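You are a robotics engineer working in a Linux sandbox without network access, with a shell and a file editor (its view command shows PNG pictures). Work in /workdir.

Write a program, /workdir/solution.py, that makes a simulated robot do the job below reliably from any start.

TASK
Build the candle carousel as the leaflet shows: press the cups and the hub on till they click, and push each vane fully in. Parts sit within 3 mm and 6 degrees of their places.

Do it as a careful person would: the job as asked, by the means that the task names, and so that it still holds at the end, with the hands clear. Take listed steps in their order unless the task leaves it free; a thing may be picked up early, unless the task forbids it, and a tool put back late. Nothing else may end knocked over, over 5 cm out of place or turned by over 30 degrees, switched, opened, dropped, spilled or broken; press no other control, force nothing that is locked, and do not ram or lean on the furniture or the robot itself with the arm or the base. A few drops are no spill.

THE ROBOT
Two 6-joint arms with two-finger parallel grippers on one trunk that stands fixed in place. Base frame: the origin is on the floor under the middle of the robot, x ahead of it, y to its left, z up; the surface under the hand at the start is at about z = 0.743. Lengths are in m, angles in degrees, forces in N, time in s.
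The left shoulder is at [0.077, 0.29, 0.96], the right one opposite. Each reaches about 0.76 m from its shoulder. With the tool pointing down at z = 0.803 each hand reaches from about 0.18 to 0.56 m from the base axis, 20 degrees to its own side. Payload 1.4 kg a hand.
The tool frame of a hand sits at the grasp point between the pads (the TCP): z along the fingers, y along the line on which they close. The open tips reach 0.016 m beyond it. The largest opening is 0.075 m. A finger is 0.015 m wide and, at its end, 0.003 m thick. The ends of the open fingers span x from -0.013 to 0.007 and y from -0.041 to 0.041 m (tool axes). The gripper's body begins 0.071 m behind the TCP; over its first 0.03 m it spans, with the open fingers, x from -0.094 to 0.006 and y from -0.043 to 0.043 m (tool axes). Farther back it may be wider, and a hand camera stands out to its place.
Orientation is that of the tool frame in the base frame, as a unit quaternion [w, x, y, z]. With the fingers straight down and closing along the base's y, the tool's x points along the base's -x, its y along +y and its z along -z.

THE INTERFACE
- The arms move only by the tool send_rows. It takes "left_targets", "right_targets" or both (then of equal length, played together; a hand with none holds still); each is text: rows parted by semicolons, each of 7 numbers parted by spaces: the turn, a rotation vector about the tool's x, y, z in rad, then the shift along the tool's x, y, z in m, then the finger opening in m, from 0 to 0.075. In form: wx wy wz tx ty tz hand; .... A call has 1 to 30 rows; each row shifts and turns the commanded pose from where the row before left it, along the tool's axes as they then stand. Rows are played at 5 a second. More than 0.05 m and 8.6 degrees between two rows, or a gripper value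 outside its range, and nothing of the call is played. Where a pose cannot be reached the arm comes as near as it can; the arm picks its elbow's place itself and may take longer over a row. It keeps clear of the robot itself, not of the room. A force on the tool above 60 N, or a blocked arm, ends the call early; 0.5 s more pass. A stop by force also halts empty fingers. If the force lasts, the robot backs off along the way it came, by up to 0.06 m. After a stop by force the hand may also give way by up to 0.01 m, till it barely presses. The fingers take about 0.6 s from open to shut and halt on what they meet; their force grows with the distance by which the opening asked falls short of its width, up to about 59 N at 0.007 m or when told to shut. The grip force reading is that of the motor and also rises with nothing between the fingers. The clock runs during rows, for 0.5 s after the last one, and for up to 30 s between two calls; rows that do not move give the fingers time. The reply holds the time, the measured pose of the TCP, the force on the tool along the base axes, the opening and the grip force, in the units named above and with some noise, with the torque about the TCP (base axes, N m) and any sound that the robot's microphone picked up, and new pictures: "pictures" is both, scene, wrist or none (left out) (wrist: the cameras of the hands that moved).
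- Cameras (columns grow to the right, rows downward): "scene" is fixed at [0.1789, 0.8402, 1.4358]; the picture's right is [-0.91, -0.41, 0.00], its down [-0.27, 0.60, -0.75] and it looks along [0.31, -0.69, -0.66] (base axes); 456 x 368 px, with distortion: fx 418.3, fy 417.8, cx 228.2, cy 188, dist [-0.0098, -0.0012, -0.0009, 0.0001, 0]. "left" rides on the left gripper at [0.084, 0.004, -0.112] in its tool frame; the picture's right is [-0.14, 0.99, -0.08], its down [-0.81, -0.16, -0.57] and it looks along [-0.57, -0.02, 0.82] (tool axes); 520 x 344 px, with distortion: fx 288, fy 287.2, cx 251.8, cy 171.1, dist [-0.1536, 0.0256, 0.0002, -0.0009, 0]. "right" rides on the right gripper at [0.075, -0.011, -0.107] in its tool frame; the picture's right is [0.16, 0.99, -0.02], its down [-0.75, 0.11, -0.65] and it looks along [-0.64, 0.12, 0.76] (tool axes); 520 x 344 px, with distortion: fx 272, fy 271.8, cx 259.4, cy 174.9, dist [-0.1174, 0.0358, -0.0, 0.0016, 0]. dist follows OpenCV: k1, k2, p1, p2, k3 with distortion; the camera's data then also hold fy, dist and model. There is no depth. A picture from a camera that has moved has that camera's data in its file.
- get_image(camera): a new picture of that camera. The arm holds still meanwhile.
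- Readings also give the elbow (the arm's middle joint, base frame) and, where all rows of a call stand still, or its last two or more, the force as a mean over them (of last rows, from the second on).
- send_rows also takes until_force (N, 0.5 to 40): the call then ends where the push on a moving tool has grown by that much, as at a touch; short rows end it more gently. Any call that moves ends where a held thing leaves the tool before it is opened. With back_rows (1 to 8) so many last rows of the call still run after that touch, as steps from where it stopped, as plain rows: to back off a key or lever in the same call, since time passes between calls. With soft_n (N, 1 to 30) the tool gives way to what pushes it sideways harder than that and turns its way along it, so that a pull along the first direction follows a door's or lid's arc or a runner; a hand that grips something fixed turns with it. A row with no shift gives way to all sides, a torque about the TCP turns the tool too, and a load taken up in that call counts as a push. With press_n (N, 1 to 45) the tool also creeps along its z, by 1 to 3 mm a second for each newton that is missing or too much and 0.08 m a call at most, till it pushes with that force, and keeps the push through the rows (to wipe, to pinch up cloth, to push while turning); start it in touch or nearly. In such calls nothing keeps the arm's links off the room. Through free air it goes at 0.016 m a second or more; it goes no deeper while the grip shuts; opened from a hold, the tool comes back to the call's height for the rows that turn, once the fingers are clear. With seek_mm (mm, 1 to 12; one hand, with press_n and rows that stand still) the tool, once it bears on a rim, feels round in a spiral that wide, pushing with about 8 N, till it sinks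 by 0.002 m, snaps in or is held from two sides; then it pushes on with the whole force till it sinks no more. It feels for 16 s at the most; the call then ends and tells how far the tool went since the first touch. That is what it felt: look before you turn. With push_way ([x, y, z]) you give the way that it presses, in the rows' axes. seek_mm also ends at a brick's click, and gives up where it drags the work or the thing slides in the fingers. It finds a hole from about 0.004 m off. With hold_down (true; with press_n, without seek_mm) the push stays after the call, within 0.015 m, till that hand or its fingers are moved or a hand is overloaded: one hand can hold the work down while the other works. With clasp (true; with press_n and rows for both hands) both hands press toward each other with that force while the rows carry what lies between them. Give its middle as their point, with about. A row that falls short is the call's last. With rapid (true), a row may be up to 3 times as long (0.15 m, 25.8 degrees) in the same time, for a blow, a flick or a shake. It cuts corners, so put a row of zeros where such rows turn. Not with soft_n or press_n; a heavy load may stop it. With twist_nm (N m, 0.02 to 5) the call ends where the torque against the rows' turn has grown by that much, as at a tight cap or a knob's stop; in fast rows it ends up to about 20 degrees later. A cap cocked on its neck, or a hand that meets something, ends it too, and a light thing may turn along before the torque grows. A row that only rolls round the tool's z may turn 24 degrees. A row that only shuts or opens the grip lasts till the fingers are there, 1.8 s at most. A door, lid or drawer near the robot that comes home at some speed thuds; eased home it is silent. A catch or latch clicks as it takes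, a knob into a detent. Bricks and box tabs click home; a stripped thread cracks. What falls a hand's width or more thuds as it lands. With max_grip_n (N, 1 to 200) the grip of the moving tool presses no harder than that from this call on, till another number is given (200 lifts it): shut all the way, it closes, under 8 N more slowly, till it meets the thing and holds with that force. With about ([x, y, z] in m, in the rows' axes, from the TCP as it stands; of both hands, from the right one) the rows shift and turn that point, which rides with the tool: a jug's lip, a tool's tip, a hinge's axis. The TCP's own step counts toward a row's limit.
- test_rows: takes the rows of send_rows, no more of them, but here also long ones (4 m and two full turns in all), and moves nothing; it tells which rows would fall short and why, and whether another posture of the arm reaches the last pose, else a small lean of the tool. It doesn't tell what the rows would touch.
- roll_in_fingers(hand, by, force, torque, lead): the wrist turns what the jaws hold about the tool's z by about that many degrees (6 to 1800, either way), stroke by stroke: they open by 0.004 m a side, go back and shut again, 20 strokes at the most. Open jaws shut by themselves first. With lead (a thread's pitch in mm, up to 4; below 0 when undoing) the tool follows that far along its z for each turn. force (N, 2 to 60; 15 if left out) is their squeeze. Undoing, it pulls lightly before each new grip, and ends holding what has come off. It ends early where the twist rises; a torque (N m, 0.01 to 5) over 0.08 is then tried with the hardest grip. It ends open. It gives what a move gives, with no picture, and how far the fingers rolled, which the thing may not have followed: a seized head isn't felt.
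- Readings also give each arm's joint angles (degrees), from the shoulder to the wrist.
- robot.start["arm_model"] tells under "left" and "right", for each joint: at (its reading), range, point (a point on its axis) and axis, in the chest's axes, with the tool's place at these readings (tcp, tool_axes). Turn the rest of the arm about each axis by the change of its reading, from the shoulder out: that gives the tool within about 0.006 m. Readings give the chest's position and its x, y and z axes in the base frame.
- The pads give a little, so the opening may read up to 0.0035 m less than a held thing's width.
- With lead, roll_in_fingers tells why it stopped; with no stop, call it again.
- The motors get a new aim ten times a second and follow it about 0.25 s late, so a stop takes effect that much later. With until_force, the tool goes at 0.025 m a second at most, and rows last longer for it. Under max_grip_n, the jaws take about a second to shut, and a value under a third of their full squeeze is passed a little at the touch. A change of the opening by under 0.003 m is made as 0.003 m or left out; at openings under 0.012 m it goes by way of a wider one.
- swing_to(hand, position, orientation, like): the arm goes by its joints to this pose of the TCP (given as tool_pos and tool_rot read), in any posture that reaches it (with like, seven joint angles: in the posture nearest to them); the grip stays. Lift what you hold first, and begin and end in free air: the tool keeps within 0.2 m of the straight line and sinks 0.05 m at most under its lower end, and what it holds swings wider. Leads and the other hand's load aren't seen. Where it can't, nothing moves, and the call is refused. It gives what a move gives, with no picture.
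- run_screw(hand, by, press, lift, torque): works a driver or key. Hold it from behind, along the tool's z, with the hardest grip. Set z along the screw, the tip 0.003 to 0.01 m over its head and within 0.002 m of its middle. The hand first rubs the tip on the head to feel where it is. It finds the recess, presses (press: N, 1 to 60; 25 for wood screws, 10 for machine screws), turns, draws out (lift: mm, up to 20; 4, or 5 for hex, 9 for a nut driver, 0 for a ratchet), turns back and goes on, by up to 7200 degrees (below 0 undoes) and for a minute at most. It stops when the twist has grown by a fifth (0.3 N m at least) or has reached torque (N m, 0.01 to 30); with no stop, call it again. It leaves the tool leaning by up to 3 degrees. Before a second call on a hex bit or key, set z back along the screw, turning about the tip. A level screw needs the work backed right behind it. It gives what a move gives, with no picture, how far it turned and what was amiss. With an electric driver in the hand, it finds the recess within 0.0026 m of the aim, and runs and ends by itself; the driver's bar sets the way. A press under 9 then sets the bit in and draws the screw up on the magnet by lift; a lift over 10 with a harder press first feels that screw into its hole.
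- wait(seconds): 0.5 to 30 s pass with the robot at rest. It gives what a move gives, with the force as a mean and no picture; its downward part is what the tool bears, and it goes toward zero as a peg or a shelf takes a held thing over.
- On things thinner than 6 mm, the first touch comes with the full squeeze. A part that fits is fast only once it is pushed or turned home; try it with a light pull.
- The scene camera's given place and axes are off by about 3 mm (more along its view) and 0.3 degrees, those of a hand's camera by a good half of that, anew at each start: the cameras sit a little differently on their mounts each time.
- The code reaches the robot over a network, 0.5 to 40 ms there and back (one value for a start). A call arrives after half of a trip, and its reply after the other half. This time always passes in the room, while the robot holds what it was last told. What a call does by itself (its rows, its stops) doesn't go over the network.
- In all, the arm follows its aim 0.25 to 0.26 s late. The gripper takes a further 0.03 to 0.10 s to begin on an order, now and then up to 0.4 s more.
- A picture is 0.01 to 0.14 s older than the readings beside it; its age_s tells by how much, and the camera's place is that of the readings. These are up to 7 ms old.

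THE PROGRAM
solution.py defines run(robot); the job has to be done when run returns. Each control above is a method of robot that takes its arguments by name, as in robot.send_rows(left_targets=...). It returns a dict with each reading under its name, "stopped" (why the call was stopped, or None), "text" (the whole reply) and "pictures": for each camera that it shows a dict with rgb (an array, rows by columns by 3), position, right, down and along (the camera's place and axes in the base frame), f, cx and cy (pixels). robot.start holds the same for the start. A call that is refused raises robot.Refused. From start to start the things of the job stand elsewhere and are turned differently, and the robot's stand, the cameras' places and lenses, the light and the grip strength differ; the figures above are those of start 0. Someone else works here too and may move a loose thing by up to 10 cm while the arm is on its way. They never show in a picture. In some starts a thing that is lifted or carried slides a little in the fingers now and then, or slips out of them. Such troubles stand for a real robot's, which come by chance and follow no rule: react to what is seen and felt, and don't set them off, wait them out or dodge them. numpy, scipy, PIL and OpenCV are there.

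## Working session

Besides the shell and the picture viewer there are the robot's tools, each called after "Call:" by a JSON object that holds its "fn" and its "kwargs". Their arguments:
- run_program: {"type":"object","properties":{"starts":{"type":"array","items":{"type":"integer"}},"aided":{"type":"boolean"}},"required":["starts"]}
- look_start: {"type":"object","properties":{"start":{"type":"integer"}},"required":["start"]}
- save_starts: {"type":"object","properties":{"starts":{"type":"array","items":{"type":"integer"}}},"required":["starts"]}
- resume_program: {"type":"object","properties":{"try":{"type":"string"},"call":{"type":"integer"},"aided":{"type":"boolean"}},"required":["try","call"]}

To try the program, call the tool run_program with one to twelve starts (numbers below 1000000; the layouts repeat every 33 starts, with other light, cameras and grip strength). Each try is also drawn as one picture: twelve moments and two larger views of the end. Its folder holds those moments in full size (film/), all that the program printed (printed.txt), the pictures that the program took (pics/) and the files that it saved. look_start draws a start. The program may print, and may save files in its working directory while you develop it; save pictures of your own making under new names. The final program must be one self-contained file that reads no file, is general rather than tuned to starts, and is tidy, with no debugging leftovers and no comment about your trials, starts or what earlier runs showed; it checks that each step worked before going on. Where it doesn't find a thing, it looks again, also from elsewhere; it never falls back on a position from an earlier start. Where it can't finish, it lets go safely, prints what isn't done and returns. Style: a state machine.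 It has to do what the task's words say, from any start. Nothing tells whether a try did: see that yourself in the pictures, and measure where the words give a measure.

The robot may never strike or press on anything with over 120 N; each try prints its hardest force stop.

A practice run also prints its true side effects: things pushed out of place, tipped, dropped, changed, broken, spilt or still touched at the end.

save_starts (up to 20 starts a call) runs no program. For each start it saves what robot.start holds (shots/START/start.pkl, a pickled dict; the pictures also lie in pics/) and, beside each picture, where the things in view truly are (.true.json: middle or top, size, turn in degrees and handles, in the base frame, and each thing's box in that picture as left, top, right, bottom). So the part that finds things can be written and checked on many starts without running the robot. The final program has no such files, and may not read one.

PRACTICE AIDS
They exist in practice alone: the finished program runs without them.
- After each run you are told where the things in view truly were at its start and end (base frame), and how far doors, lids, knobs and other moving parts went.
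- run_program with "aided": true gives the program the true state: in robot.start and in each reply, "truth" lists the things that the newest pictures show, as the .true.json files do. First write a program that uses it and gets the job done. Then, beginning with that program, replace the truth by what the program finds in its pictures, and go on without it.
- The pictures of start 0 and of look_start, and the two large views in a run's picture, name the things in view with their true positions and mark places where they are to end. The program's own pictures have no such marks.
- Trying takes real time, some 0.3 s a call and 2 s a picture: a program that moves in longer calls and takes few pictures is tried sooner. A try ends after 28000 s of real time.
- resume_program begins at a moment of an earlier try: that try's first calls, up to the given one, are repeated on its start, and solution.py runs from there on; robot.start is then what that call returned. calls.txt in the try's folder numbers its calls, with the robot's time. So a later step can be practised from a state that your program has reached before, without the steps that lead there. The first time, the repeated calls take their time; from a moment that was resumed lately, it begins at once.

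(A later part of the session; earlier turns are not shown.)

```bash
cd /workdir && cat src/a_kin.py src/b_view.py src/c_parts.py
```

```text
"""Build the candle carousel in the leaflet's order: cups, candles, spindle, firs, hub, vanes."""
import copy
import heapq
import itertools
from collections import namedtuple

import cv2
import numpy as np
from scipy import ndimage, signal, sparse
from scipy.sparse.csgraph import connected_components
from scipy.spatial import ConvexHull, cKDTree
from scipy.spatial.transform import Rotation

# ---------------------------------------------------------------------------
# Poses are 4 x 4 matrices; lengths are in metres, angles in radians.
# ---------------------------------------------------------------------------

MM = 1e-3
DEG = np.pi / 180
EX, EY, EZ = np.eye(3)


def pose(place=(0, 0, 0), rotvec=(0, 0, 0)):
    place, rotvec = np.asarray(place, float), np.array(rotvec, float)
    T = np.zeros((place + rotvec).shape[:-1] + (4, 4))
    T[..., :3, :3], T[..., :3, 3], T[..., 3, 3] = Rotation.from_rotvec(rotvec).as_matrix(), place, 1
    return T


def turn(axis, angle):
    return pose(rotvec=np.multiply.outer(angle, axis))


def combinations(*values):
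    return np.array(list(itertools.product(*values))).T


def inverse(T):
    return np.linalg.inv(T)


def carry(T, points):
    return np.asarray(points, float) @ T[:3, :3].T + T[:3, 3]


def rotvec_of(T):
    return Rotation.from_matrix(T[:3, :3]).as_rotvec()


def nudged(T, shift=(0, 0, 0), rotvec=(0, 0, 0)):
    """T shifted, and turned about its own origin, both in the axes of its parent frame."""
    out = pose(T[:3, 3] + shift, rotvec)
    out[:3, :3] = out[:3, :3] @ T[:3, :3]
    return out


def between(A, B, share):
    return nudged(A, share * (B[:3, 3] - A[:3, 3]), share * rotvec_of(B @ inverse(A)))


def length(v):
    return np.linalg.norm(v, axis=-1)


def unit(v):
    return v / np.maximum(length(v), 1e-12)[..., None]


def heading(v):
    return np.arctan2(v[1], v[0])


def wrap(angle, period=2 * np.pi):
    return (angle + period / 2) % period - period / 2


def tilt_of(T):
    return np.arccos(np.clip(T[2, 2], -1, 1))


def ring(angles, radius=1.0, height=0.0):
    angles = np.asarray(angles, float)
    return np.stack([radius * np.cos(angles), radius * np.sin(angles), height + 0 * angles], -1)


def hand_pose(place, yaw, pitch, roll=0.0):
    """The tool at place, its fingers swung by pitch from straight down toward the heading yaw."""
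    return pose(place) @ turn(EZ, yaw) @ turn(EY, np.pi - pitch) @ turn(EZ, roll)


# ---------------------------------------------------------------------------
# Kinematics. Both arms are alike; a posture is six angles, counted from the
# one with the upper arm upright and all the rest pointing ahead.
# ---------------------------------------------------------------------------

SIDES = {"left": 1.0, "right": -1.0}
JOINT_AXES = (2, 1, 1, 1, 2, 0)
LINKS = np.array([(0.02, 0, 0), (0, 0, 0.264), (0.245, 0, 0.06), (0.074, 0, 0), (0.0353, 0, 0), (0.131, 0, -0.044)])
JOINT_LOW = np.array([-100, -60, -88, -88, -88, -118]) * DEG
JOINT_HIGH = np.array([100, 118, 80, 88, 88, 118]) * DEG
FLANGE = turn(EY, np.pi / 2)
LINK_MASSES = (0.0, 1.47, 0.98, 0.47, 0.4, 0.7)
MASS_CENTRES = np.array([(0, 0, 0), (0, 0, 0.132), (0.122, 0, 0.03), (0.052, 0, 0.05), (0.035, 0, 0), (0.04, 0, -0.004)])


def shoulder(side):
    return np.array([0.06, 0.3 * SIDES[side], 0.96])


def link_frames(side, angles):
    """The frames of the six links and of the tool, for one posture or a stack of them."""
    angles = np.asarray(angles, float)
    frames = np.zeros(angles.shape[:-1] + (7, 4, 4))
    T, offset = np.eye(4), shoulder(side)
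    for j, axis in enumerate(JOINT_AXES):
        u, v = (axis + 1) % 3, (axis + 2) % 3
        step = np.zeros(angles.shape[:-1] + (4, 4))
        step[..., axis, axis] = step[..., 3, 3] = 1
        step[..., u, u] = step[..., v, v] = np.cos(angles[..., j])
        step[..., v, u] = np.sin(angles[..., j])
        step[..., u, v] = -step[..., v, u]
        step[..., :3, 3] = offset
        T = frames[..., j, :, :] = T @ step
        offset = LINKS[j]
    frames[..., 6, :, :] = T @ pose(offset) @ FLANGE
    return frames


def tool_at(side, angles):
    return link_frames(side, angles)[..., 6, :, :]


def joint_axes(frames):
    return np.einsum("...jab,jb->...ja", frames[..., :6, :3, :3], np.eye(3)[list(JOINT_AXES)])


def joint_margin(angles):
    return np.minimum(angles - JOINT_LOW, JOINT_HIGH - angles).min(-1)


def posture_for(side, T):
    """The posture that puts the tool at T, and how far (an angle) it is from the arm's limits."""
    x, y, z = (T[..., :3, :] @ (-0.044, 0, -0.1663, 1) - shoulder(side)).T
    base = np.arctan2(y, x)
    M = (turn(EZ, -base) @ T @ FLANGE.T).T
    slope = np.arctan2(-M[0, 2], M[0, 0])
    out = np.hypot(x, y) - LINKS[0, 0] - LINKS[3, 0] * np.cos(slope)
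    up = z + LINKS[3, 0] * np.sin(slope)
    upper, fore, span = length(LINKS[1]), length(LINKS[2]), np.hypot(out, up)
    bend = np.arccos(np.clip((span ** 2 - upper ** 2 - fore ** 2) / (2 * upper * fore), -1, 1))
    lift = np.arctan2(out, up) - np.arctan2(fore * np.sin(bend), upper + fore * np.cos(bend))
    elbow = bend - np.arctan2(LINKS[2, 0], LINKS[2, 2])
    angles = np.array([base, lift, elbow, slope - lift - elbow,
                       np.arcsin(np.clip(M[0, 1], -1, 1)), np.arctan2(-M[2, 1], M[1, 1])]).T
    return angles, np.minimum(joint_margin(angles), (upper + fore - span - 2 * MM) * 0.5 * DEG / MM)


def gravity_torques(side, angles):
    frames = link_frames(side, angles)
    centres = np.einsum("jab,jb->ja", frames[:6, :3, :3], MASS_CENTRES) + frames[:6, :3, 3]
    levers = centres[None] - frames[:6, None, :3, 3]
    moments = np.einsum("jk,jka->ja", np.triu(np.tile(LINK_MASSES, (6, 1))), levers)
    return (np.cross(moments, -9.81 * EZ) * joint_axes(frames)).sum(1)


class Calibration:
    """How an arm's true pose differs from the one that its motors tell.

    The rows of values: joint offsets; sag for each N m of gravity; play that gravity takes up; play
    that the last motion takes up; shift and tilt of the arm's base; shift and tilt of its camera.
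    """

    UNITS = np.array([[DEG] * 6] * 4 + [[MM] * 3 + [DEG] * 3] * 2)
    USUAL = UNITS * [(0, 0.45, 0.25, 0, 0, 0), (0, 0.035, 0.05, 0.3, 0.4, 0.4), (0, 0, 0, 0.25, 0.09, 0.05),
                     (0.125, 0.02, 0.01, 0.01, 0.035, 0.025), (1.3, 0, -3.1, 0, -1.1, 0), (0, 0, 0, 0, 0, 0)]
    SPREAD = UNITS * [(0.4, 0.6, 0.7, 4, 3, 4), (0.001, 0.02, 0.025, 0.1, 0.2, 0.1), (0.001, 0.001, 0.001, 0.1, 0.06, 0.08),
                      (0.04, 0.02, 0.015, 0.02, 0.025, 0.025), (1.5, 1.5, 2, 0.12, 0.25, 0.35), (2, 2, 2, 0.2, 0.2, 0.2)]
    HOME = np.array([0, 3, 14, 73, 0, 0]) * DEG

    def __init__(self, side):
        self.side = side
        self.adopt(self.USUAL)

    def adopt(self, values):
        """The readings are about right with the arm at home, whatever the joints' offsets are."""
        self.values = values
        drift = tool_at(self.side, [self.HOME, self.HOME + values[0]])[:, :3, 3]
        centre = shoulder(self.side)
        self.base = pose(centre + drift[0] - drift[1] + values[4, :3], values[4, 3:]) @ pose(-centre)

    def _causes(self, angles, play):
        torques = gravity_torques(self.side, angles)
        return np.array([np.ones(6), torques, np.tanh(torques / 0.05), -play * np.ones(6)])

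    def correction(self, angles, play):
        """The motion that takes the hand from where it is read to where it truly is."""
        bent = angles + (self._causes(angles, play) * self.values[:4]).sum(0)
        read, true = tool_at(self.side, [angles, bent])
        return self.base @ true @ inverse(read)

    def mount(self):
        return pose(self.values[5, :3], self.values[5, 3:])

    def posture(self, T):
        """The true posture for a true pose of the tool, and how far it is from the arm's limits."""
        true, margin = posture_for(self.side, inverse(self.base) @ T)
        return true, np.minimum(margin, joint_margin(true - self.values[0]))

    def frames(self, postures):
        return self.base @ link_frames(self.side, postures)

    def motor_angles(self, posture, play):
        return posture - (self._causes(posture - self.values[0], play) * self.values[:4]).sum(0)

    def camera_jacobian(self, angles, play, camera):
        """The camera's shift and turn (6 rows) for a change of each of the values (36 columns)."""
        def twists(posture, point):
            frames = link_frames(self.side, posture + self.values[0])
            axes = joint_axes(frames)
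            point = frames[6, :3, 3] if point is None else point
            return np.r_[np.cross(axes, point - frames[:6, :3, 3]).T, axes.T]

        joints = twists(angles, carry(inverse(self.base), camera[:3, 3]))
        blocks = [joints * cause for cause in self._causes(angles, play)]
        blocks[0][:3] -= twists(self.HOME, None)[:3]
        base = np.eye(6)
        base[:3, 3:] = np.cross(np.eye(3), camera[:3, 3] - shoulder(self.side)).T
        return np.hstack(blocks + [base, np.kron(np.eye(2), camera[:3, :3])])


# ---------------------------------------------------------------------------
# Pictures, and the calibration of the arms from them.
# ---------------------------------------------------------------------------

FINGER_TIP = np.array([(7, 0, 16), (7, 2.5, 16), (-2, 0, 16), (-2, 2.5, 16), (6, 0.5, -8), (6, 6.5, -8), (-21, 0.5, -8), (-21, 6.5, -8)]) * MM
FINGER_ROOT = np.array([(6, 0.5, -8), (6, 6.5, -8), (-21, 0.5, -8), (-50, 2, -45), (-94, 3, -66), (3, 2, -70),
                        (3, 26.5, -70), (3, 24.5, -56), (-94, 26, -70)]) * MM
PALM = np.array(list(itertools.product((-94, 6), (-44, 44), (-67, -140)))) * MM


class View:
    """A picture from a hand's camera, with the true poses of camera and tool."""

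    def __init__(self, picture, arm):
        self.rgb = np.ascontiguousarray(picture["rgb"], np.uint8)
        self.focal = np.array([picture["f"], picture.get("fy", picture["f"])], float)
        self.centre = np.array([picture["cx"], picture["cy"]], float)
        self.dist = np.array(picture.get("dist", np.zeros(5)), float)
        axes = Rotation.from_matrix(np.transpose([picture["right"], picture["down"], picture["along"]]))
        self.read_camera = pose(picture["position"], axes.as_rotvec())
        self.read_tool, self.angles, self.play = arm.read_tool, arm.angles, arm.play
        self.width, self.calibration = arm.width, arm.calibration
        self.colour = np.sqrt(cv2.GaussianBlur(self.rgb.astype(np.float32) ** 2, (0, 0), 0.7))
        self.locate()
        self.free = self._beside_hand()

    def locate(self):
        correction = self.calibration.correction(self.angles, self.play)
        self.tool = correction @ self.read_tool
        self.camera = correction @ self.read_camera @ self.calibration.mount()

    @property
    def eye(self):
        return self.camera[:3, 3]

    def _beside_hand(self):
        """For each pixel, how many pixels away the hand itself or the picture's border is."""
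        mask = np.zeros(self.rgb.shape[:2], np.uint8)
        mask[1:-1, 1:-1] = 1
        solids = [(piece + EY * self.width / 2) * (1, way, 1) for piece in (FINGER_TIP, FINGER_ROOT) for way in (1, -1)]
        for corners in solids + [PALM]:
            points = (corners[:, None] + corners[None]).reshape(-1, 3) / 2
            cv2.fillConvexPoly(mask, cv2.convexHull(np.round(self.project(carry(self.tool, points))).astype(np.int32)), 0)
        return cv2.distanceTransform(mask, cv2.DIST_L2, 3)

    def project(self, points):
        local = (np.asarray(points) - self.eye) @ self.camera[:3, :3]
        flat = local[..., :2] / np.maximum(local[..., 2:], MM)
        r2 = np.minimum((flat * flat).sum(-1, keepdims=True), 3.0)
        k1, k2, p1, p2, _ = self.dist
        near = np.clip(flat, -2, 2)
        skew = 2 * near[..., :1] * near[..., 1:] * (p1, p2) + (r2 + 2 * near * near) * (p2, p1)
        return (flat * (1 + k1 * r2 + k2 * r2 * r2) + skew) * self.focal + self.centre

    def flatten(self, pixels):
        """Pixels as points of an ideal picture, one unit ahead of the camera."""
        K = np.array([[self.focal[0], 0, self.centre[0]], [0, self.focal[1], self.centre[1]], [0, 0, 1]])
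        pixels = np.array(pixels, float).reshape(-1, 1, 2)
        flat = cv2.undistortPointsIter(pixels, K, self.dist, None, None, (3, 30, 1e-6)).reshape(-1, 2)
        return np.c_[flat, np.ones(len(flat))]

    def rays(self, pixels):
        return unit(self.flatten(pixels) @ self.camera[:3, :3].T)

    def on_level(self, pixels, height):
        rays = self.rays(pixels)
        return self.eye + rays * (height - self.eye[2]) / rays[:, 2:]


def sample(image, pixels):
    """The image's values at any array of pixel places; zero outside it."""
    flat = np.clip(pixels, -9, 9999).reshape(-1, 2).astype(np.float32)
    count = len(flat)
    grid = np.zeros((count // 256 + 1, 256, 2), np.float32)
    grid.reshape(-1, 2)[:count] = flat
    values = cv2.remap(image, grid, None, cv2.INTER_LINEAR)
    return values.reshape((-1,) + image.shape[2:])[:count].reshape(pixels.shape[:-1] + image.shape[2:])


def feature_tracks(views):
    """Sightings of marks that several views show: view, mark, ideal picture point and weight of each."""
    sift = cv2.SIFT_create(nfeatures=800, contrastThreshold=0.015, enable_precise_upscale=True)
    flats, codes, weights = [], [], []
    for view in views:
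        keys, code = sift.detectAndCompute(cv2.cvtColor(view.rgb, cv2.COLOR_RGB2GRAY), (view.free > 10).astype(np.uint8))
        if len(keys) < 2:
            keys, code = [cv2.KeyPoint(0, 0, 1)] * 2, np.ones((2, 128), np.float32)
        flats.append(view.flatten([key.pt for key in keys]))
        codes.append(np.sqrt(code / code.sum(1, keepdims=True)))
        weights.append(np.array([view.focal[0] / (0.3 + 0.05 * key.size) for key in keys]))
    first = np.cumsum([0] + [len(flat) for flat in flats])
    links = [np.zeros((0, 2), int)]
    for i, j in itertools.combinations(range(len(views)), 2):
        likeness = codes[i] @ codes[j].T
        best = likeness.argmax(1)
        gaps = np.sqrt(np.maximum(2 - 2 * np.partition(likeness, -2, 1)[:, -2:], 0))
        a = np.flatnonzero((likeness.argmax(0)[best] == np.arange(len(best))) & (gaps[:, 1] < 0.8 * gaps[:, 0]))
        along_i = unit(flats[i][a] @ views[i].camera[:3, :3].T)
        along_j = unit(flats[j][best[a]] @ views[j].camera[:3, :3].T)
        seen = unit(views[i].eye - views[j].eye + along_i[:, None] * np.geomspace(0.12, 3, 60)[:, None])
        a = a[(seen * along_j[:, None]).sum(2).max(1) > np.cos(11 * DEG)]
        if len(a) < 10:
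            continue
        agree = cv2.findEssentialMat(flats[i][a, :2].copy(), flats[j][best[a], :2].copy(), np.eye(3), cv2.RANSAC, 0.99, 0.004)[1]
        if agree is not None and agree.sum() >= 9:
            a = a[agree.ravel() > 0]
            links.append(np.c_[first[i] + a, first[j] + best[a]])
    links = np.concatenate(links)
    mark = connected_components(sparse.coo_matrix((np.ones(len(links)), links.T), shape=(first[-1],) * 2), directed=False)[1]
< truncated lines 340-426 >
..., float) * MM, cue, weight, facing
        self.planes = np.unique(ConvexHull(self.corners).equations.round(6), axis=0) if facing is None else None

    def hides(self, points, eye):
        start = points @ self.planes[:, :3].T + self.planes[:, 3] + 0.3 * MM
        rate = (eye - points) @ self.planes[:, :3].T + 1e-12
        cross = -start / rate
        return np.where(rate < 0, cross, 0).max(1) < np.where(rate > 0, cross, 1).min(1)

    def skin(self, step=2.5 * MM):
        low, high = self.corners.min(0), self.corners.max(0)
        axes = [np.linspace(a, b, int((b - a) / step) + 2) for a, b in zip(low, high)]
        grid = np.stack(np.meshgrid(*axes), -1).reshape(-1, 3)
        outside = grid @ self.planes[:, :3].T + self.planes[:, 3]
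        gap, face = outside.max(1), outside.argmax(1)
        return (grid - gap[:, None] * self.planes[face, :3])[abs(gap) < step / 2]


def turned(*profile, at=(0, 0, 0)):
    """The corners of a round body, from its (radius, height) pairs in mm."""
    count = 4 * int(2.5 * np.sqrt(max(radius for radius, _ in profile)))
    return np.concatenate([ring(np.arange(count) * 2 * np.pi / count, radius, height) for radius, height in profile]) + at


def slab(outline, *heights):
    return [(x, y, z) for z in heights for x, y, *_ in outline]


STUDS = ring(np.arange(4) * 90 * DEG, 90, 18)
PEGS = ring(np.arange(3) * 120 * DEG, 43, 8)
SLOT_SLANT = 35 * DEG
SLOTS = [turn(EZ, a) @ pose((36, 0, 14), EX * SLOT_SLANT) for a in np.arange(6) * 60 * DEG]
HEXAGON = ring((np.arange(6) + 0.5) * 60 * DEG, 41.57)
BLADE = [(x, y * way) for x, y in [(22, 8), (86, 22), (96, 19), (100, 11)] for way in (1, -1)]
TAB = [(x, y * way) for x, y in [(0, 6.5), (2, 8), (22, 8)] for way in (1, -1)]

SHAPES = {
    "foot": [Piece(turned((112, 0), (112, 14), (108.3, 18)), darkness, 0.6), Piece(turned((10.8, 18), (10.8, 23.6)), yellowness),
             Piece(turned((2.7, 23.6), (2.7, 73), (1.7, 74)))]
            + [Piece(turned((2.7, 0), (2.7, 6), (2.1, 7), at=stud), yellowness, 2.0) for stud in STUDS],
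    "cup": [Piece(turned((11, 0), (11, 12)), yellowness, 0.7), Piece(turned((18, 12), (18, 13)), yellowness),
            Piece(turned((11.5, 13), (11.5, 28)), None, 0.7), Piece(turned((9.7, 28)), darkness, 0.7, EZ),
            Piece(turned((3.3, 0)), darkness, 3.0, -EZ)],
    "candle": [Piece(turned((8.2, 0), (9, 1), (9, 60), (4.3, 68.2)), redness)],
    "spindle": [Piece(turned((62, 0), (62, 8)), None, 0.5), Piece(turned((62, 8)), facing=EZ), Piece(turned((9, 8), (9, 188), (7.5, 190))),
                Piece(turned((3.9, 190), (3.9, 203), (2.8, 204.2)))]
               + [Piece(turned((2.5, 0), (2.5, 7), (1.8, 8), at=peg), yellowness, 2.0) for peg in PEGS],
    "fir": [Piece(turned((9, 0), (9, 12.1)), None, 0.5), Piece(turned((14.5, 12.1), (14.5, 21.2), (8.8, 30.5)), greenness),
            Piece(turned((12.1, 30.5), (5.8, 43.6)), greenness), Piece(turned((8.5, 43.6), (0.9, 61.7)), greenness)],
    "hub": [Piece(slab(HEXAGON, 0, 28), None, 0.5), Piece(slab(HEXAGON, 28), facing=EZ),
            Piece(turned((11, 28), (11, 44), (8.9, 49.3), (3, 52.4)), redness)]
           + [Piece(carry(slot, slab([(0, -7.8), (0, 7.8)], -2.3, 2.3)), darkness, 2.0, slot[:3, 0]) for slot in SLOTS],
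    "vane": [Piece(slab(outline, -2, 2), None, 0.5) for outline in (BLADE, TAB)]
            + [Piece(slab(outline, z), lightness, 1.0, EZ * np.sign(z)) for outline in (BLADE, TAB) for z in (-2, 2)],
}
SKINS = {kind: np.concatenate([p.skin() for p in pieces if p.planes is not None]) for kind, pieces in SHAPES.items()}

RESTING_TILTS = {"cup": (0, 60, 112, 180), "candle": (0, 90), "spindle": (0,), "fir": (0, 105), "hub": (0, 90), "vane": (0,)}


def resting_pose(kind, tilt, scale):
    """The pose of a part that lies tilted so, with its middle over the origin."""
    skin = carry(turn(EY, tilt), SKINS[kind]) * scale
    return pose([*-skin.mean(0)[:2], -skin[:, 2].min()], EY * tilt)


Fitting = namedtuple("Fitting", "count base places outward depth clicks")
FITTINGS = {
    "cup": Fitting(4, "foot", pose(STUDS), EZ, 7, True),
    "candle": Fitting(4, "cup", [pose(14 * EZ)], EZ, 14, False),
    "spindle": Fitting(1, "foot", [pose(24 * EZ)], EZ, 50, False),
    "fir": Fitting(3, "spindle", pose(PEGS), EZ, 8, False),
    "hub": Fitting(1, "spindle", [pose(190 * EZ)], EZ, 14, True),
    "vane": Fitting(6, "hub", SLOTS @ pose(-20.4 * EX), EX, 20.4, False),
}


class Seat:
    """The place for a part on another one, or (with no base) on the table."""

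    def __init__(self, kind, base, local):
        self.kind, self.base, self.local, self.part = kind, base, local, None

    @property
    def pose(self):
        return self.base.pose @ nudged(self.local, self.local[:3, 3] * (self.base.scale * MM - 1)) if self.base else self.local

    @property
    def outward(self):
        return self.pose[:3, :3] @ FITTINGS[self.kind].outward if self.base else EZ

    @property
    def depth(self):
        return FITTINGS[self.kind].depth * self.base.scale * MM if self.base else 0.0

    @property
    def mouth(self):
        return self.pose[:3, 3] + self.outward * self.depth

    def way_left(self, part):
        return (part.place - self.pose[:3, 3]) @ self.outward

    @property
    def entrance(self):
        """Points that have to be seen to bring a part in."""
        across = np.cross(self.outward, EX + EZ / 3)
        return self.mouth + ring(range(6), 7 * MM, 4 * MM) @ [unit(across), unit(np.cross(self.outward, across)), self.outward]


class Part:
    def __init__(self, kind, at, scale):
        self.kind, self._pose, self.scale = kind, at, scale
        self.seat, self.missed = None, 0
        self.seats = [Seat(name, self, local) for name, fitting in FITTINGS.items() if fitting.base == kind for local in fitting.places]

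    @property
    def pose(self):
        return self._pose

    @pose.setter
    def pose(self, at):
        for rider in self.riders():
            rider.pose = at @ inverse(self._pose) @ rider.pose
        self._pose = at

    def riders(self):
        return [seat.part for seat in self.seats if seat.part]

    def family(self):
        return [self] + [member for rider in self.riders() for member in rider.family()]

    @property
    def place(self):
        return self.pose[:3, 3]

    @property
    def fallen(self):
        return bool(tilt_of(self.pose) > 20 * DEG)

    def point(self, local):
        """Where a point of the part's drawing (in metres) is."""
        return carry(self.pose, np.asarray(local) * self.scale)

    def middle(self):
        return self.point(SKINS[self.kind].mean(0))

    def skin(self):
        return self.point(SKINS[self.kind])

    def hides(self, points, eye):
        points, eye = (carry(inverse(self.pose), p) / self.scale for p in (points, eye))
        hidden, along = np.zeros(len(points), bool), unit(eye - points)
        for piece in SHAPES[self.kind]:
            centre = piece.corners.mean(0)
            near = length(np.cross(centre - points, along)) < length(piece.corners - centre).max()
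            if piece.planes is not None and near.any():
                hidden[near] |= piece.hides(points[near], eye)
        return hidden


def outline_of(part, view, others=(), spacing=3.0):
    """The visible points of the part's outlines: places, pixels, outward normals and piece numbers."""
    found = [(np.zeros((0, 3)), np.zeros((0, 3)), np.zeros(0, int))]
    for number, piece in enumerate(SHAPES[part.kind]):
        corners = part.point(piece.corners)
        local = (corners - view.eye) @ view.camera[:3, :3]
        away = piece.facing is not None and unit(view.eye - corners.mean(0)) @ part.pose[:3, :3] @ piece.facing < 0.15
        corners, local = corners[local[:, 2] > 0.02], local[local[:, 2] > 0.02]
        if away or not piece.weight or len(corners) < 3:
            continue
        flat = local[:, :2] / local[:, 2:] * view.focal
        loop = cv2.convexHull(flat.astype(np.float32), returnPoints=False).ravel()
        loop = np.r_[loop, loop[0]]
        run = np.r_[0, np.cumsum(np.minimum(length(np.diff(flat[loop], axis=0)), 400))]
        count = int(np.clip(run[-1] / spacing, 10, 150))
        marks = np.interp((np.arange(count) + 0.5) / count * run[-1], run, np.arange(len(loop)))
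        edge = np.minimum(marks.astype(int), len(loop) - 2)
        along = corners[loop[edge + 1]] - corners[loop[edge]]
        found.append((corners[loop[edge]] + (marks - edge)[:, None] * along, unit(along), np.full(count, number)))
    points, along, numbers = (np.concatenate(column) for column in zip(*found))
    pixels = view.project(points)
    seen = sample(view.free, pixels) > 4
    if part.kind == "vane":
        seen &= abs(carry(inverse(part.pose), points)[:, 0] / part.scale - BLADE[0][0] * MM) > 0.01 * MM
    for other in {part, *others}:
        seen[seen] = ~other.hides(points[seen], view.eye)
    normals = unit(view.project(points + along * 0.1 * MM) - pixels)[:, ::-1] * (1, -1)
    return points[seen], pixels[seen], normals[seen], numbers[seen]


def edge_profiles(part, view, pixels, normals, numbers, reach):
    """How much like the part's edge the picture is at each half pixel along each normal, from 0 to 1."""
    steps = np.arange(-2 * reach - 4, 2 * reach + 5) / 2
    line = pixels[:, None] + normals[:, None] * steps[:, None]
    aside = (normals[:, ::-1] * (0.6, -0.6))[:, None]
    one, two = sample(view.colour, line + aside), sample(view.colour, line - aside)
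    colour = (one + two) / 2
    gain = colour / (colour.mean(1, keepdims=True) + 1)
    light = colour * gain / 2
    slope = length(light[:, 5:-3] - light[:, 3:-5]) - 0.5 * length((one - two) * gain)[:, 4:-4]
    slope = np.maximum(slope, 0) * (sample(view.free, line[:, 4:-4]) > 3)
    for number, piece in enumerate(SHAPES[part.kind]):
        if piece.cue:
            cue = piece.cue(colour[numbers == number])
            slope[numbers == number] *= np.clip((cue[:, :-8] - cue[:, 8:]) / 0.08, 0.05, 1)
    return slope / (slope + 8)


def freedoms(shift, tilt=(0, 0, 0), growth=0.0, axes=np.eye(3)):
    """The ways in which a pose is in doubt (mm and degrees along the axes), as columns."""
    doubt = np.diag(np.r_[np.multiply(shift, MM), np.multiply(tilt, DEG), growth])
    doubt[:6] = np.kron(np.eye(2), axes) @ doubt[:6]
    return doubt[:, doubt.any(0)]


def best_shift(profiles, rates, weights, reach):
    """A search for the change of pose that brings most of an outline onto edges."""
    random = np.random.default_rng(0)
    centres, rows = np.zeros((1, rates.shape[1])), np.arange(len(profiles))
    for spread, blur in ((1.3, 3.0), (0.5, 2.0), (0.2, 1.5), (0.08, 1.0)):
        soft = np.pad(ndimage.gaussian_filter1d(profiles, blur, axis=1) - profiles.mean(1, keepdims=True), ((0, 0), (1, 1)))
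        tries = np.r_[centres, centres[random.integers(len(centres), size=400)] + spread * random.standard_normal((400, rates.shape[1]))]
        index = np.clip(np.round(2 * (tries @ rates.T + reach)).astype(int) + 1, 0, soft.shape[1] - 1)
        merit = soft[rows, index] @ weights / weights.sum() - 0.002 * (tries ** 2).sum(1)
        centres = tries[np.argsort(-merit)[:8]]
    return centres[0]


def fit(doubts, views, others=(), slack=0.7 * MM):
    """Move the parts, each within its freedoms, till their outlines lie on the pictures' edges.

    Each camera may be off by slack. For each part, gives the share of its outline that found an edge.
    """
    if not views:
        return [0.0] * len(doubts)
    parts, starts = list(doubts), np.cumsum([0] + [ways.shape[1] for ways in doubts.values()])
    state = np.zeros(starts[-1] + 6 * len(views))
    origins = [(part.pose, part.scale, part.middle()) for part in parts]
    cameras, views = [view.camera for view in views], [copy.copy(view) for view in views]
    for stage in range(3):
        rates, lines, weights, owners = [], [], [], []
        for (i, part), (j, view) in itertools.product(enumerate(parts), enumerate(views)):
            points, pixels, normals, numbers = outline_of(part, view, [*parts, *others])
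            pull = ((view.project(points[:, None] + np.eye(3) * 1e-5) - pixels[:, None]) * normals[:, None]).sum(2) / 1e-5
            rate = np.zeros((len(points), len(state)))
            twist = np.c_[pull, np.cross(points - part.middle(), pull), ((points - part.place) * pull).sum(1)]
            rate[:, starts[i]:starts[i + 1]] = twist @ doubts[part]
            rate[:, starts[-1] + 6 * j:starts[-1] + 6 * j + 6] = -slack * np.c_[pull, 3 * np.cross(points - view.eye, pull)]
            rates.append(rate)
            lines.append((part, view, pixels, normals, numbers))
            weights.append(np.array([piece.weight for piece in SHAPES[part.kind]])[numbers])
            owners.append(np.full(len(points), i))
        rates, weights, owners = (np.concatenate(column) for column in (rates, weights, owners))
        if len(rates) < 8:
            return [0.0] * len(parts)
        reach = 4 if stage else int(np.clip(3 * np.percentile(length(rates), 90), 4, 45))
        profiles = np.concatenate([edge_profiles(*line, reach) for line in lines])
        steps, rows, change = np.arange(-2 * reach, 2 * reach + 1) / 2, np.arange(len(rates)), np.zeros(len(state))
        for i in range(len(parts) if stage == 0 else 0):
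            mine = np.flatnonzero(owners == i)
            mine, columns = mine[::len(mine) // 700 + 1], slice(starts[i], starts[i + 1])
            if len(mine) >= 8:
                change[columns] = best_shift(profiles[mine], rates[mine, columns], weights[mine], reach)
        peaks = profiles * (profiles >= ndimage.maximum_filter1d(profiles, 3, axis=1))
        for width in ((2.5, 2.0, 1.5), (2.0, 1.5, 1.2), (1.2, 1.0))[stage]:
            now = rates @ change
            best = (peaks ** 2 * np.exp(-0.5 * ((steps - now[:, None]) / width) ** 2))[:, 1:-1].argmax(1) + 1
            before, here, after = (profiles[rows, best + k] for k in (-1, 0, 1))
            edge = steps[best] + np.clip(0.25 * (after - before) / np.maximum(2 * here - before - after, 1e-6), -0.25, 0.25)
            match = np.clip(2.5 * peaks[rows, best] - 0.3, 0, 1) / (1 + ((edge - now) / width) ** 4)
            firm = rates.T * (2 * weights * match)
            change = np.linalg.solve(firm @ rates + np.eye(len(state)), firm @ edge - state)
        state += change
        for i, (part, (first, scale, middle)) in enumerate(zip(parts, origins)):
            twist = doubts[part] @ state[starts[i]:starts[i + 1]]
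            part.pose, part.scale = pose(middle + twist[:3], twist[3:6]) @ pose(-middle) @ first, scale * (1 + twist[6])
        for view, camera, twist in zip(views, cameras, slack * state[starts[-1]:].reshape(-1, 6)):
            view.camera = nudged(camera, twist[:3], 3 * twist[3:])
    return [(weights * match)[owners == i].sum() / (weights[owners == i].sum() + 5) for i in range(len(parts))]
```

```bash
cd /workdir && sed -n 108,167p src/b_view.py; sed -n 1,35p src/c_parts.py; cat src/d_arm.py
```

```text
            a = a[agree.ravel() > 0]
            links.append(np.c_[first[i] + a, first[j] + best[a]])
    links = np.concatenate(links)
    mark = connected_components(sparse.coo_matrix((np.ones(len(links)), links.T), shape=(first[-1],) * 2), directed=False)[1]
    owner = np.repeat(np.arange(len(views)), np.diff(first))
    _, pair, repeats = np.unique(mark * len(views) + owner, return_inverse=True, return_counts=True)
    keep = repeats[pair] == 1
    keep &= np.bincount(mark, keep)[mark] >= 3
    return owner[keep], np.unique(mark[keep], return_inverse=True)[1], np.concatenate(flats)[keep], np.concatenate(weights)[keep]


def calibrate(views, calibrations):
    """Bundle adjustment of both arms' calibrations. Gives the well-seen marks and the typical misfit."""
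    owner, mark, flat, weight = feature_tracks(views)
    if len(mark) < 100:
        return np.zeros((0, 3)), np.inf
    gather = sparse.csr_matrix((np.ones(len(mark)), (mark, np.arange(len(mark)))))

    def per_mark(values):
        return (gather @ values.reshape(len(mark), -1)).reshape((-1,) + values.shape[1:])

    spread = np.tile(Calibration.SPREAD.ravel(), len(calibrations))
    trust = np.ones(len(mark))
    for step in range(24):
        cameras = np.array([view.camera for view in views])[owner]
        axes, eyes = cameras[:, :3, :3], cameras[:, :3, 3]
        if step in (0, 3, 6, 10):
            rays = unit(np.einsum("nij,nj->ni", axes, flat))
            across = (np.eye(3) * 1.0001 - rays[:, :, None] * rays[:, None]) * (0.03 + trust)[:, None, None]
            marks = np.linalg.solve(per_mark(across), per_mark(across @ (eyes + 0.5 * rays)[..., None]))[..., 0]
        sight = marks[mark] - eyes
        local = np.einsum("nji,nj->ni", axes, sight)
        depth = np.maximum(local[:, 2:], 0.03)
        miss = (local[:, :2] / depth - flat[:, :2]) * weight[:, None]
        error = length(miss)
        tolerance = max(1.5, 1.5 * np.median(error), 30 * 0.7 ** step)
        trust = (local[:, 2] > 0.03) * ((error < 4 * tolerance) | (step < 12)) / (1 + (error / tolerance) ** 2)
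        lens = np.concatenate([np.eye(2) / depth[..., None], -(local[:, :2] / depth ** 2)[..., None]], 2)
        by_mark = lens @ axes.transpose(0, 2, 1) * (weight * np.sqrt(trust))[:, None, None]
        twists = np.zeros((len(views), 6, len(spread)))
        for i, view in enumerate(views):
            k = 36 * calibrations.index(view.calibration)
            twists[i, :, k:k + 36] = view.calibration.camera_jacobian(view.angles, view.play, view.camera)
        by_value = np.concatenate([-by_mark, np.cross(by_mark, sight[:, None])], 2) @ (twists * spread)[owner]
        miss = (miss * np.sqrt(trust)[:, None])[..., None]
        back = by_mark.transpose(0, 2, 1)
        looseness = np.linalg.inv(per_mark(back @ by_mark) + 30 * np.eye(3))
        coupling, pull = per_mark(back @ by_value), per_mark(back @ miss)
        solved = (looseness @ coupling).reshape(-1, len(spread))
        rows = by_value.reshape(-1, len(spread))
        unusual = np.concatenate([(c.values - c.USUAL).ravel() for c in calibrations]) / spread
        change = -np.linalg.solve(rows.T @ rows - coupling.reshape(solved.shape).T @ solved + 4 * np.eye(len(spread)),
                                  rows.T @ miss.ravel() - solved.T @ pull.ravel() + 4 * unusual)
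        marks -= (looseness @ (pull + (coupling @ change)[..., None]))[..., 0]
        for calibration, values in zip(calibrations, (change * spread).reshape(-1, 6, 6)):
            calibration.adopt(calibration.values + values)
        for view in views:
            view.locate()
    sure = (per_mark((trust > 0.3) * 1.0) >= 3) & (np.trace(looseness, axis1=1, axis2=2) < (8 * MM) ** 2)
    return marks[sure], np.median(error)


# ---------------------------------------------------------------------------
# The kit's parts, each made of convex pieces, and how they are fitted to pictures.
# ---------------------------------------------------------------------------

def redness(colour):
    return (colour[..., 0] - colour[..., 1]) / (colour[..., 0] + colour[..., 1] + 10)


def greenness(colour):
    return -redness(colour)


def yellowness(colour):
    return (colour[..., 1] - colour[..., 2]) / (colour[..., 1] + colour[..., 2] + 10)


def lightness(colour):
    return 0.5 * np.log(colour.sum(-1) + 30)


def darkness(colour):
    return -lightness(colour)


class Piece:
    """A convex body or a flat face. Its cue is a measure of colour that is higher on it than beside it."""

    def __init__(self, corners, cue=None, weight=1.0, facing=None):
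        self.corners, self.cue, self.weight, self.facing = np.array(corners, float) * MM, cue, weight, facing
        self.planes = np.unique(ConvexHull(self.corners).equations.round(6), axis=0) if facing is None else None

    def hides(self, points, eye):
        start = points @ self.planes[:, :3].T + self.planes[:, 3] + 0.3 * MM


# ---------------------------------------------------------------------------
# Driving the arms. Poses are true ones; only an arm's aim and read_tool are in the motors' terms.
# ---------------------------------------------------------------------------

STIFFNESS = np.array([80, 80, 80, 10, 10, 10])
FRICTION_LAG = np.array([0.15, 0.31, 0.16, 0.16, 0.19, 0.16]) * DEG
GIVE = 0.22 * MM
WIDE_OPEN = 0.075
PINCH = np.array([3, 0, 14]) * MM
HAND_PIECES = [Piece(corners / MM) for corners in (FINGER_TIP, FINGER_ROOT, PALM)]
FINGER_SKIN = np.r_[FINGER_TIP, HAND_PIECES[0].skin(5 * MM), HAND_PIECES[1].skin(9 * MM)]
LINK_BALLS = [(6, np.mgrid[-86:0:12, -36:37:12, -79:-78].reshape(3, -1).T * MM, 14),
              (6, np.linspace((-44, 0, -105), (-44, 0, -190), 6) * MM, 32), (6, [(-0.08, 0, -0.1)], 20),
              (3, np.linspace((74, 0, 45), (74, 0, 80), 3) * MM, 40), (3, np.linspace((0, 0, 0), (50, 0, 50), 3) * MM, 40),
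              (2, np.linspace((0, 0, 45), (245, 0, 60), 9) * MM, 40)]


def hand_hides(tool, width, points, eye):
    points, eye = carry(inverse(tool), points), carry(inverse(tool), eye)
    hidden = HAND_PIECES[2].hides(points, eye)
    for piece, way in itertools.product(HAND_PIECES[:2], (1, -1)):
        hidden |= piece.hides(points * (1, way, 1) - EY * width / 2, eye * (1, way, 1) - EY * width / 2)
    return hidden


def line(start, goal, step):
    count = int(max(length(goal[:3, 3] - start[:3, 3]), 0.15 * length(rotvec_of(goal @ inverse(start)))) / step) + 1
    return np.array([between(start, goal, k / count) for k in range(count + 1)])


class Setback(Exception):
    """A step did not work; the scene has to be looked at anew."""


class Arm:
    def __init__(self, robot, side, arms):
        self.robot, self.side, self.arms = robot, side, arms
        self.calibration = Calibration(side)
        self.angles, self.play, self.trim = None, np.zeros(6), np.zeros(6)
        self._note(robot.start)
        self.aim, self.opening = None, WIDE_OPEN
        self.held, self.hold = None, None
        self.sounds = ""
        picture = robot.start["pictures"][side]
        self.lens = carry(inverse(self.read_tool), picture["position"])

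    @property
    def other(self):
        return next(arm for arm in self.arms if arm is not self)

    @property
    def tool(self):
        return self.calibration.correction(self.angles, self.play) @ self.read_tool

    @property
    def posture(self):
        return self.calibration.posture(self.tool)[0]

    def bearing(self, place):
        return heading(place - shoulder(self.side))

    def reaches(self, poses, margin=2 * DEG):
        return self.calibration.posture(np.asarray(poses))[1] > margin

    def balls(self, width):
        """Balls that cover the arm: the link, centre and radius of each."""
        camera = self.lens + (0.006, 0, -0.012)
        groups = [(6, (FINGER_SKIN + EY * width / 2) * (1, way, 1), 0.5) for way in (1, -1)]
        groups += [(6, [camera], 20), (6, np.linspace((-0.015, 0, -0.125), camera, 10), 12)] + LINK_BALLS
        return [np.concatenate(column) for column in zip(*[
            (np.full(len(centres), link), centres, np.full(len(centres), radius * MM)) for link, centres, radius in groups])]

    def balls_at(self, posture):
        links, centres, radii = self.balls(self.width)
        frames = self.calibration.frames(posture)[links]
        return np.einsum("nij,nj->ni", frames[:, :3, :3], centres) + frames[:, :3, 3], radii

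    def hides(self, points, eye):
        if length(carry(self.tool, self.lens) - eye) < 0.02:
            return np.zeros(len(points), bool)
        return hand_hides(self.tool, self.width, points, eye)

    def _note(self, reply):
        w, x, y, z = reply[self.side + "_tool_rot"]
        self.read_tool = pose(reply[self.side + "_tool_pos"], Rotation.from_quat([x, y, z, w]).as_rotvec())
        before, self.angles = self.angles, posture_for(self.side, self.read_tool)[0]
        if before is not None:
            self.play = np.clip(self.play + (self.angles - before) / (0.135 * DEG), -1, 1)
        self.width = reply[self.side + "_gripper_width"]
        self.force = np.array(reply.get(self.side + "_mean force", reply[self.side + "_contact_force"]))

    def _call(self, name, **arguments):
        try:
            reply = getattr(self.robot, name)(**arguments)
        except self.robot.Refused as refusal:
            self.aim = None
            raise Setback(f"{name} was refused: {refusal}") from refusal
        for arm in self.arms:
            arm._note(reply)
            if arm.held:
                arm.held.pose = arm.tool @ arm.hold
        self.sounds += " ".join(str(value) for key, value in reply.items() if key == "heard")
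        return reply

    def relax(self):
        """Aim at the place where the tool is. This also makes the aim known again after a stop."""
        aim = self.read_tool
        x, y, z, w = Rotation.from_matrix(aim[:3, :3]).as_quat()
        self._call("swing_to", hand=self.side, position=aim[:3, 3].tolist(), orientation=[w, x, y, z])
        self.aim = aim

    def drive(self, postures, **options):
        """Play motor postures, one a row."""
        if self.aim is None:
            self.relax()
        rows = []
        for goal in tool_at(self.side, postures):
            start, step = self.aim, inverse(self.aim) @ goal
            count = int(max(length(step[:3, 3]) / 0.048, length(rotvec_of(step)) / (8.3 * DEG))) + 1
            for k in range(count):
                step = inverse(self.aim) @ between(start, goal, (k + 1) / count)
                row = np.r_[rotvec_of(step), step[:3, 3], self.opening].round(4)
                self.aim = self.aim @ pose(row[3:6], row[:3])
                rows.append(" ".join(f"{value:.4f}" for value in row))
        for first in range(0, len(rows), 30):
            reply = self._call("send_rows", **{self.side + "_targets": "; ".join(rows[first:first + 30])}, **options)
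            trouble = reply["stopped"] or next((key for key in reply if "out of reach" in key), None)
            if trouble:
                self.aim = self.other.aim = None
                raise Setback(trouble)

    def stay(self, rows, **options):
        if self.aim is None:
            self.relax()
        self.drive([posture_for(self.side, self.aim)[0]] * rows, **options)

    def follow(self, postures):
        """Pass through true postures, leading each joint by what its friction takes."""
        ways = np.clip(np.diff(postures, axis=0, prepend=[self.posture]) / (0.18 * DEG), -1, 1)
        motors = [self.calibration.motor_angles(posture, way) for posture, way in zip(postures, ways)]
        self.drive(motors + FRICTION_LAG * ways + self.trim)

    def glide(self, goal, step=12 * MM):
        """Move the tool on a straight line."""
        self.follow(self.calibration.posture(line(self.tool, goal, step)[1:])[0])

    def settle(self, goal, within=1.0 * MM, tries=5):
        """Bring the tool to the goal more closely than friction lets one move do."""
        for _ in range(tries):
            self.glide(goal)
            if length(self.tool[:3, 3] - goal[:3, 3]) < within:
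                return
            self.trim = np.clip(self.trim + 0.3 * (self.calibration.posture(goal)[0] - self.posture), -DEG, DEG)

    def bend(self, posture):
        """How far beyond their places the joints must aim for the fingertips to push down with one newton."""
        frames = link_frames(self.side, posture)
        levers = (frames[..., 6:, :, :] @ pose(PINCH))[..., :3, 3] - frames[..., :6, :3, 3]
        return -np.cross(joint_axes(frames), levers)[..., 2] / STIFFNESS

    def lasting_push(self, posture):
        """The force with which the arm can go on pushing down without counting as blocked."""
        ahead = inverse(tool_at(self.side, posture)) @ tool_at(self.side, posture + 35 * self.bend(posture))
        angle = Rotation.from_matrix(ahead[..., :3, :3]).magnitude()
        return 35 / np.maximum(length(ahead[..., :3, 3]) / 0.195, angle / (37 * DEG))

    def push(self, at, forces, rocking=0.0):
        """Push down with one force a row, while a torque of the given size circles to work the part in."""
        posture = self.calibration.posture(at)[0]
        torques = ring(0.8 * np.arange(len(forces)), rocking) @ joint_axes(link_frames(self.side, posture)).T
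        self.drive(self.calibration.motor_angles(posture, self.play) + np.outer(forces, self.bend(posture)) + torques / STIFFNESS)

    def ease(self):
        """Take the load off the tool without moving it."""
        for _ in range(2):
            self.drive([self.angles] * 2)

    def fingers(self, opening):
        self.opening = float(np.clip(opening, 0, WIDE_OPEN))
        self.stay(4)

    def shut(self, squeeze):
        self.opening = 0.0
        self.stay(8, max_grip_n=squeeze)

    def spread(self):
        """Empty fingers open wide with the next move, out of the camera's way."""
        self.opening = self.opening if self.held else WIDE_OPEN

    def look(self):
        self.stay(1)
        return View(self.robot.get_image(camera=self.side)["pictures"][self.side], self)
```

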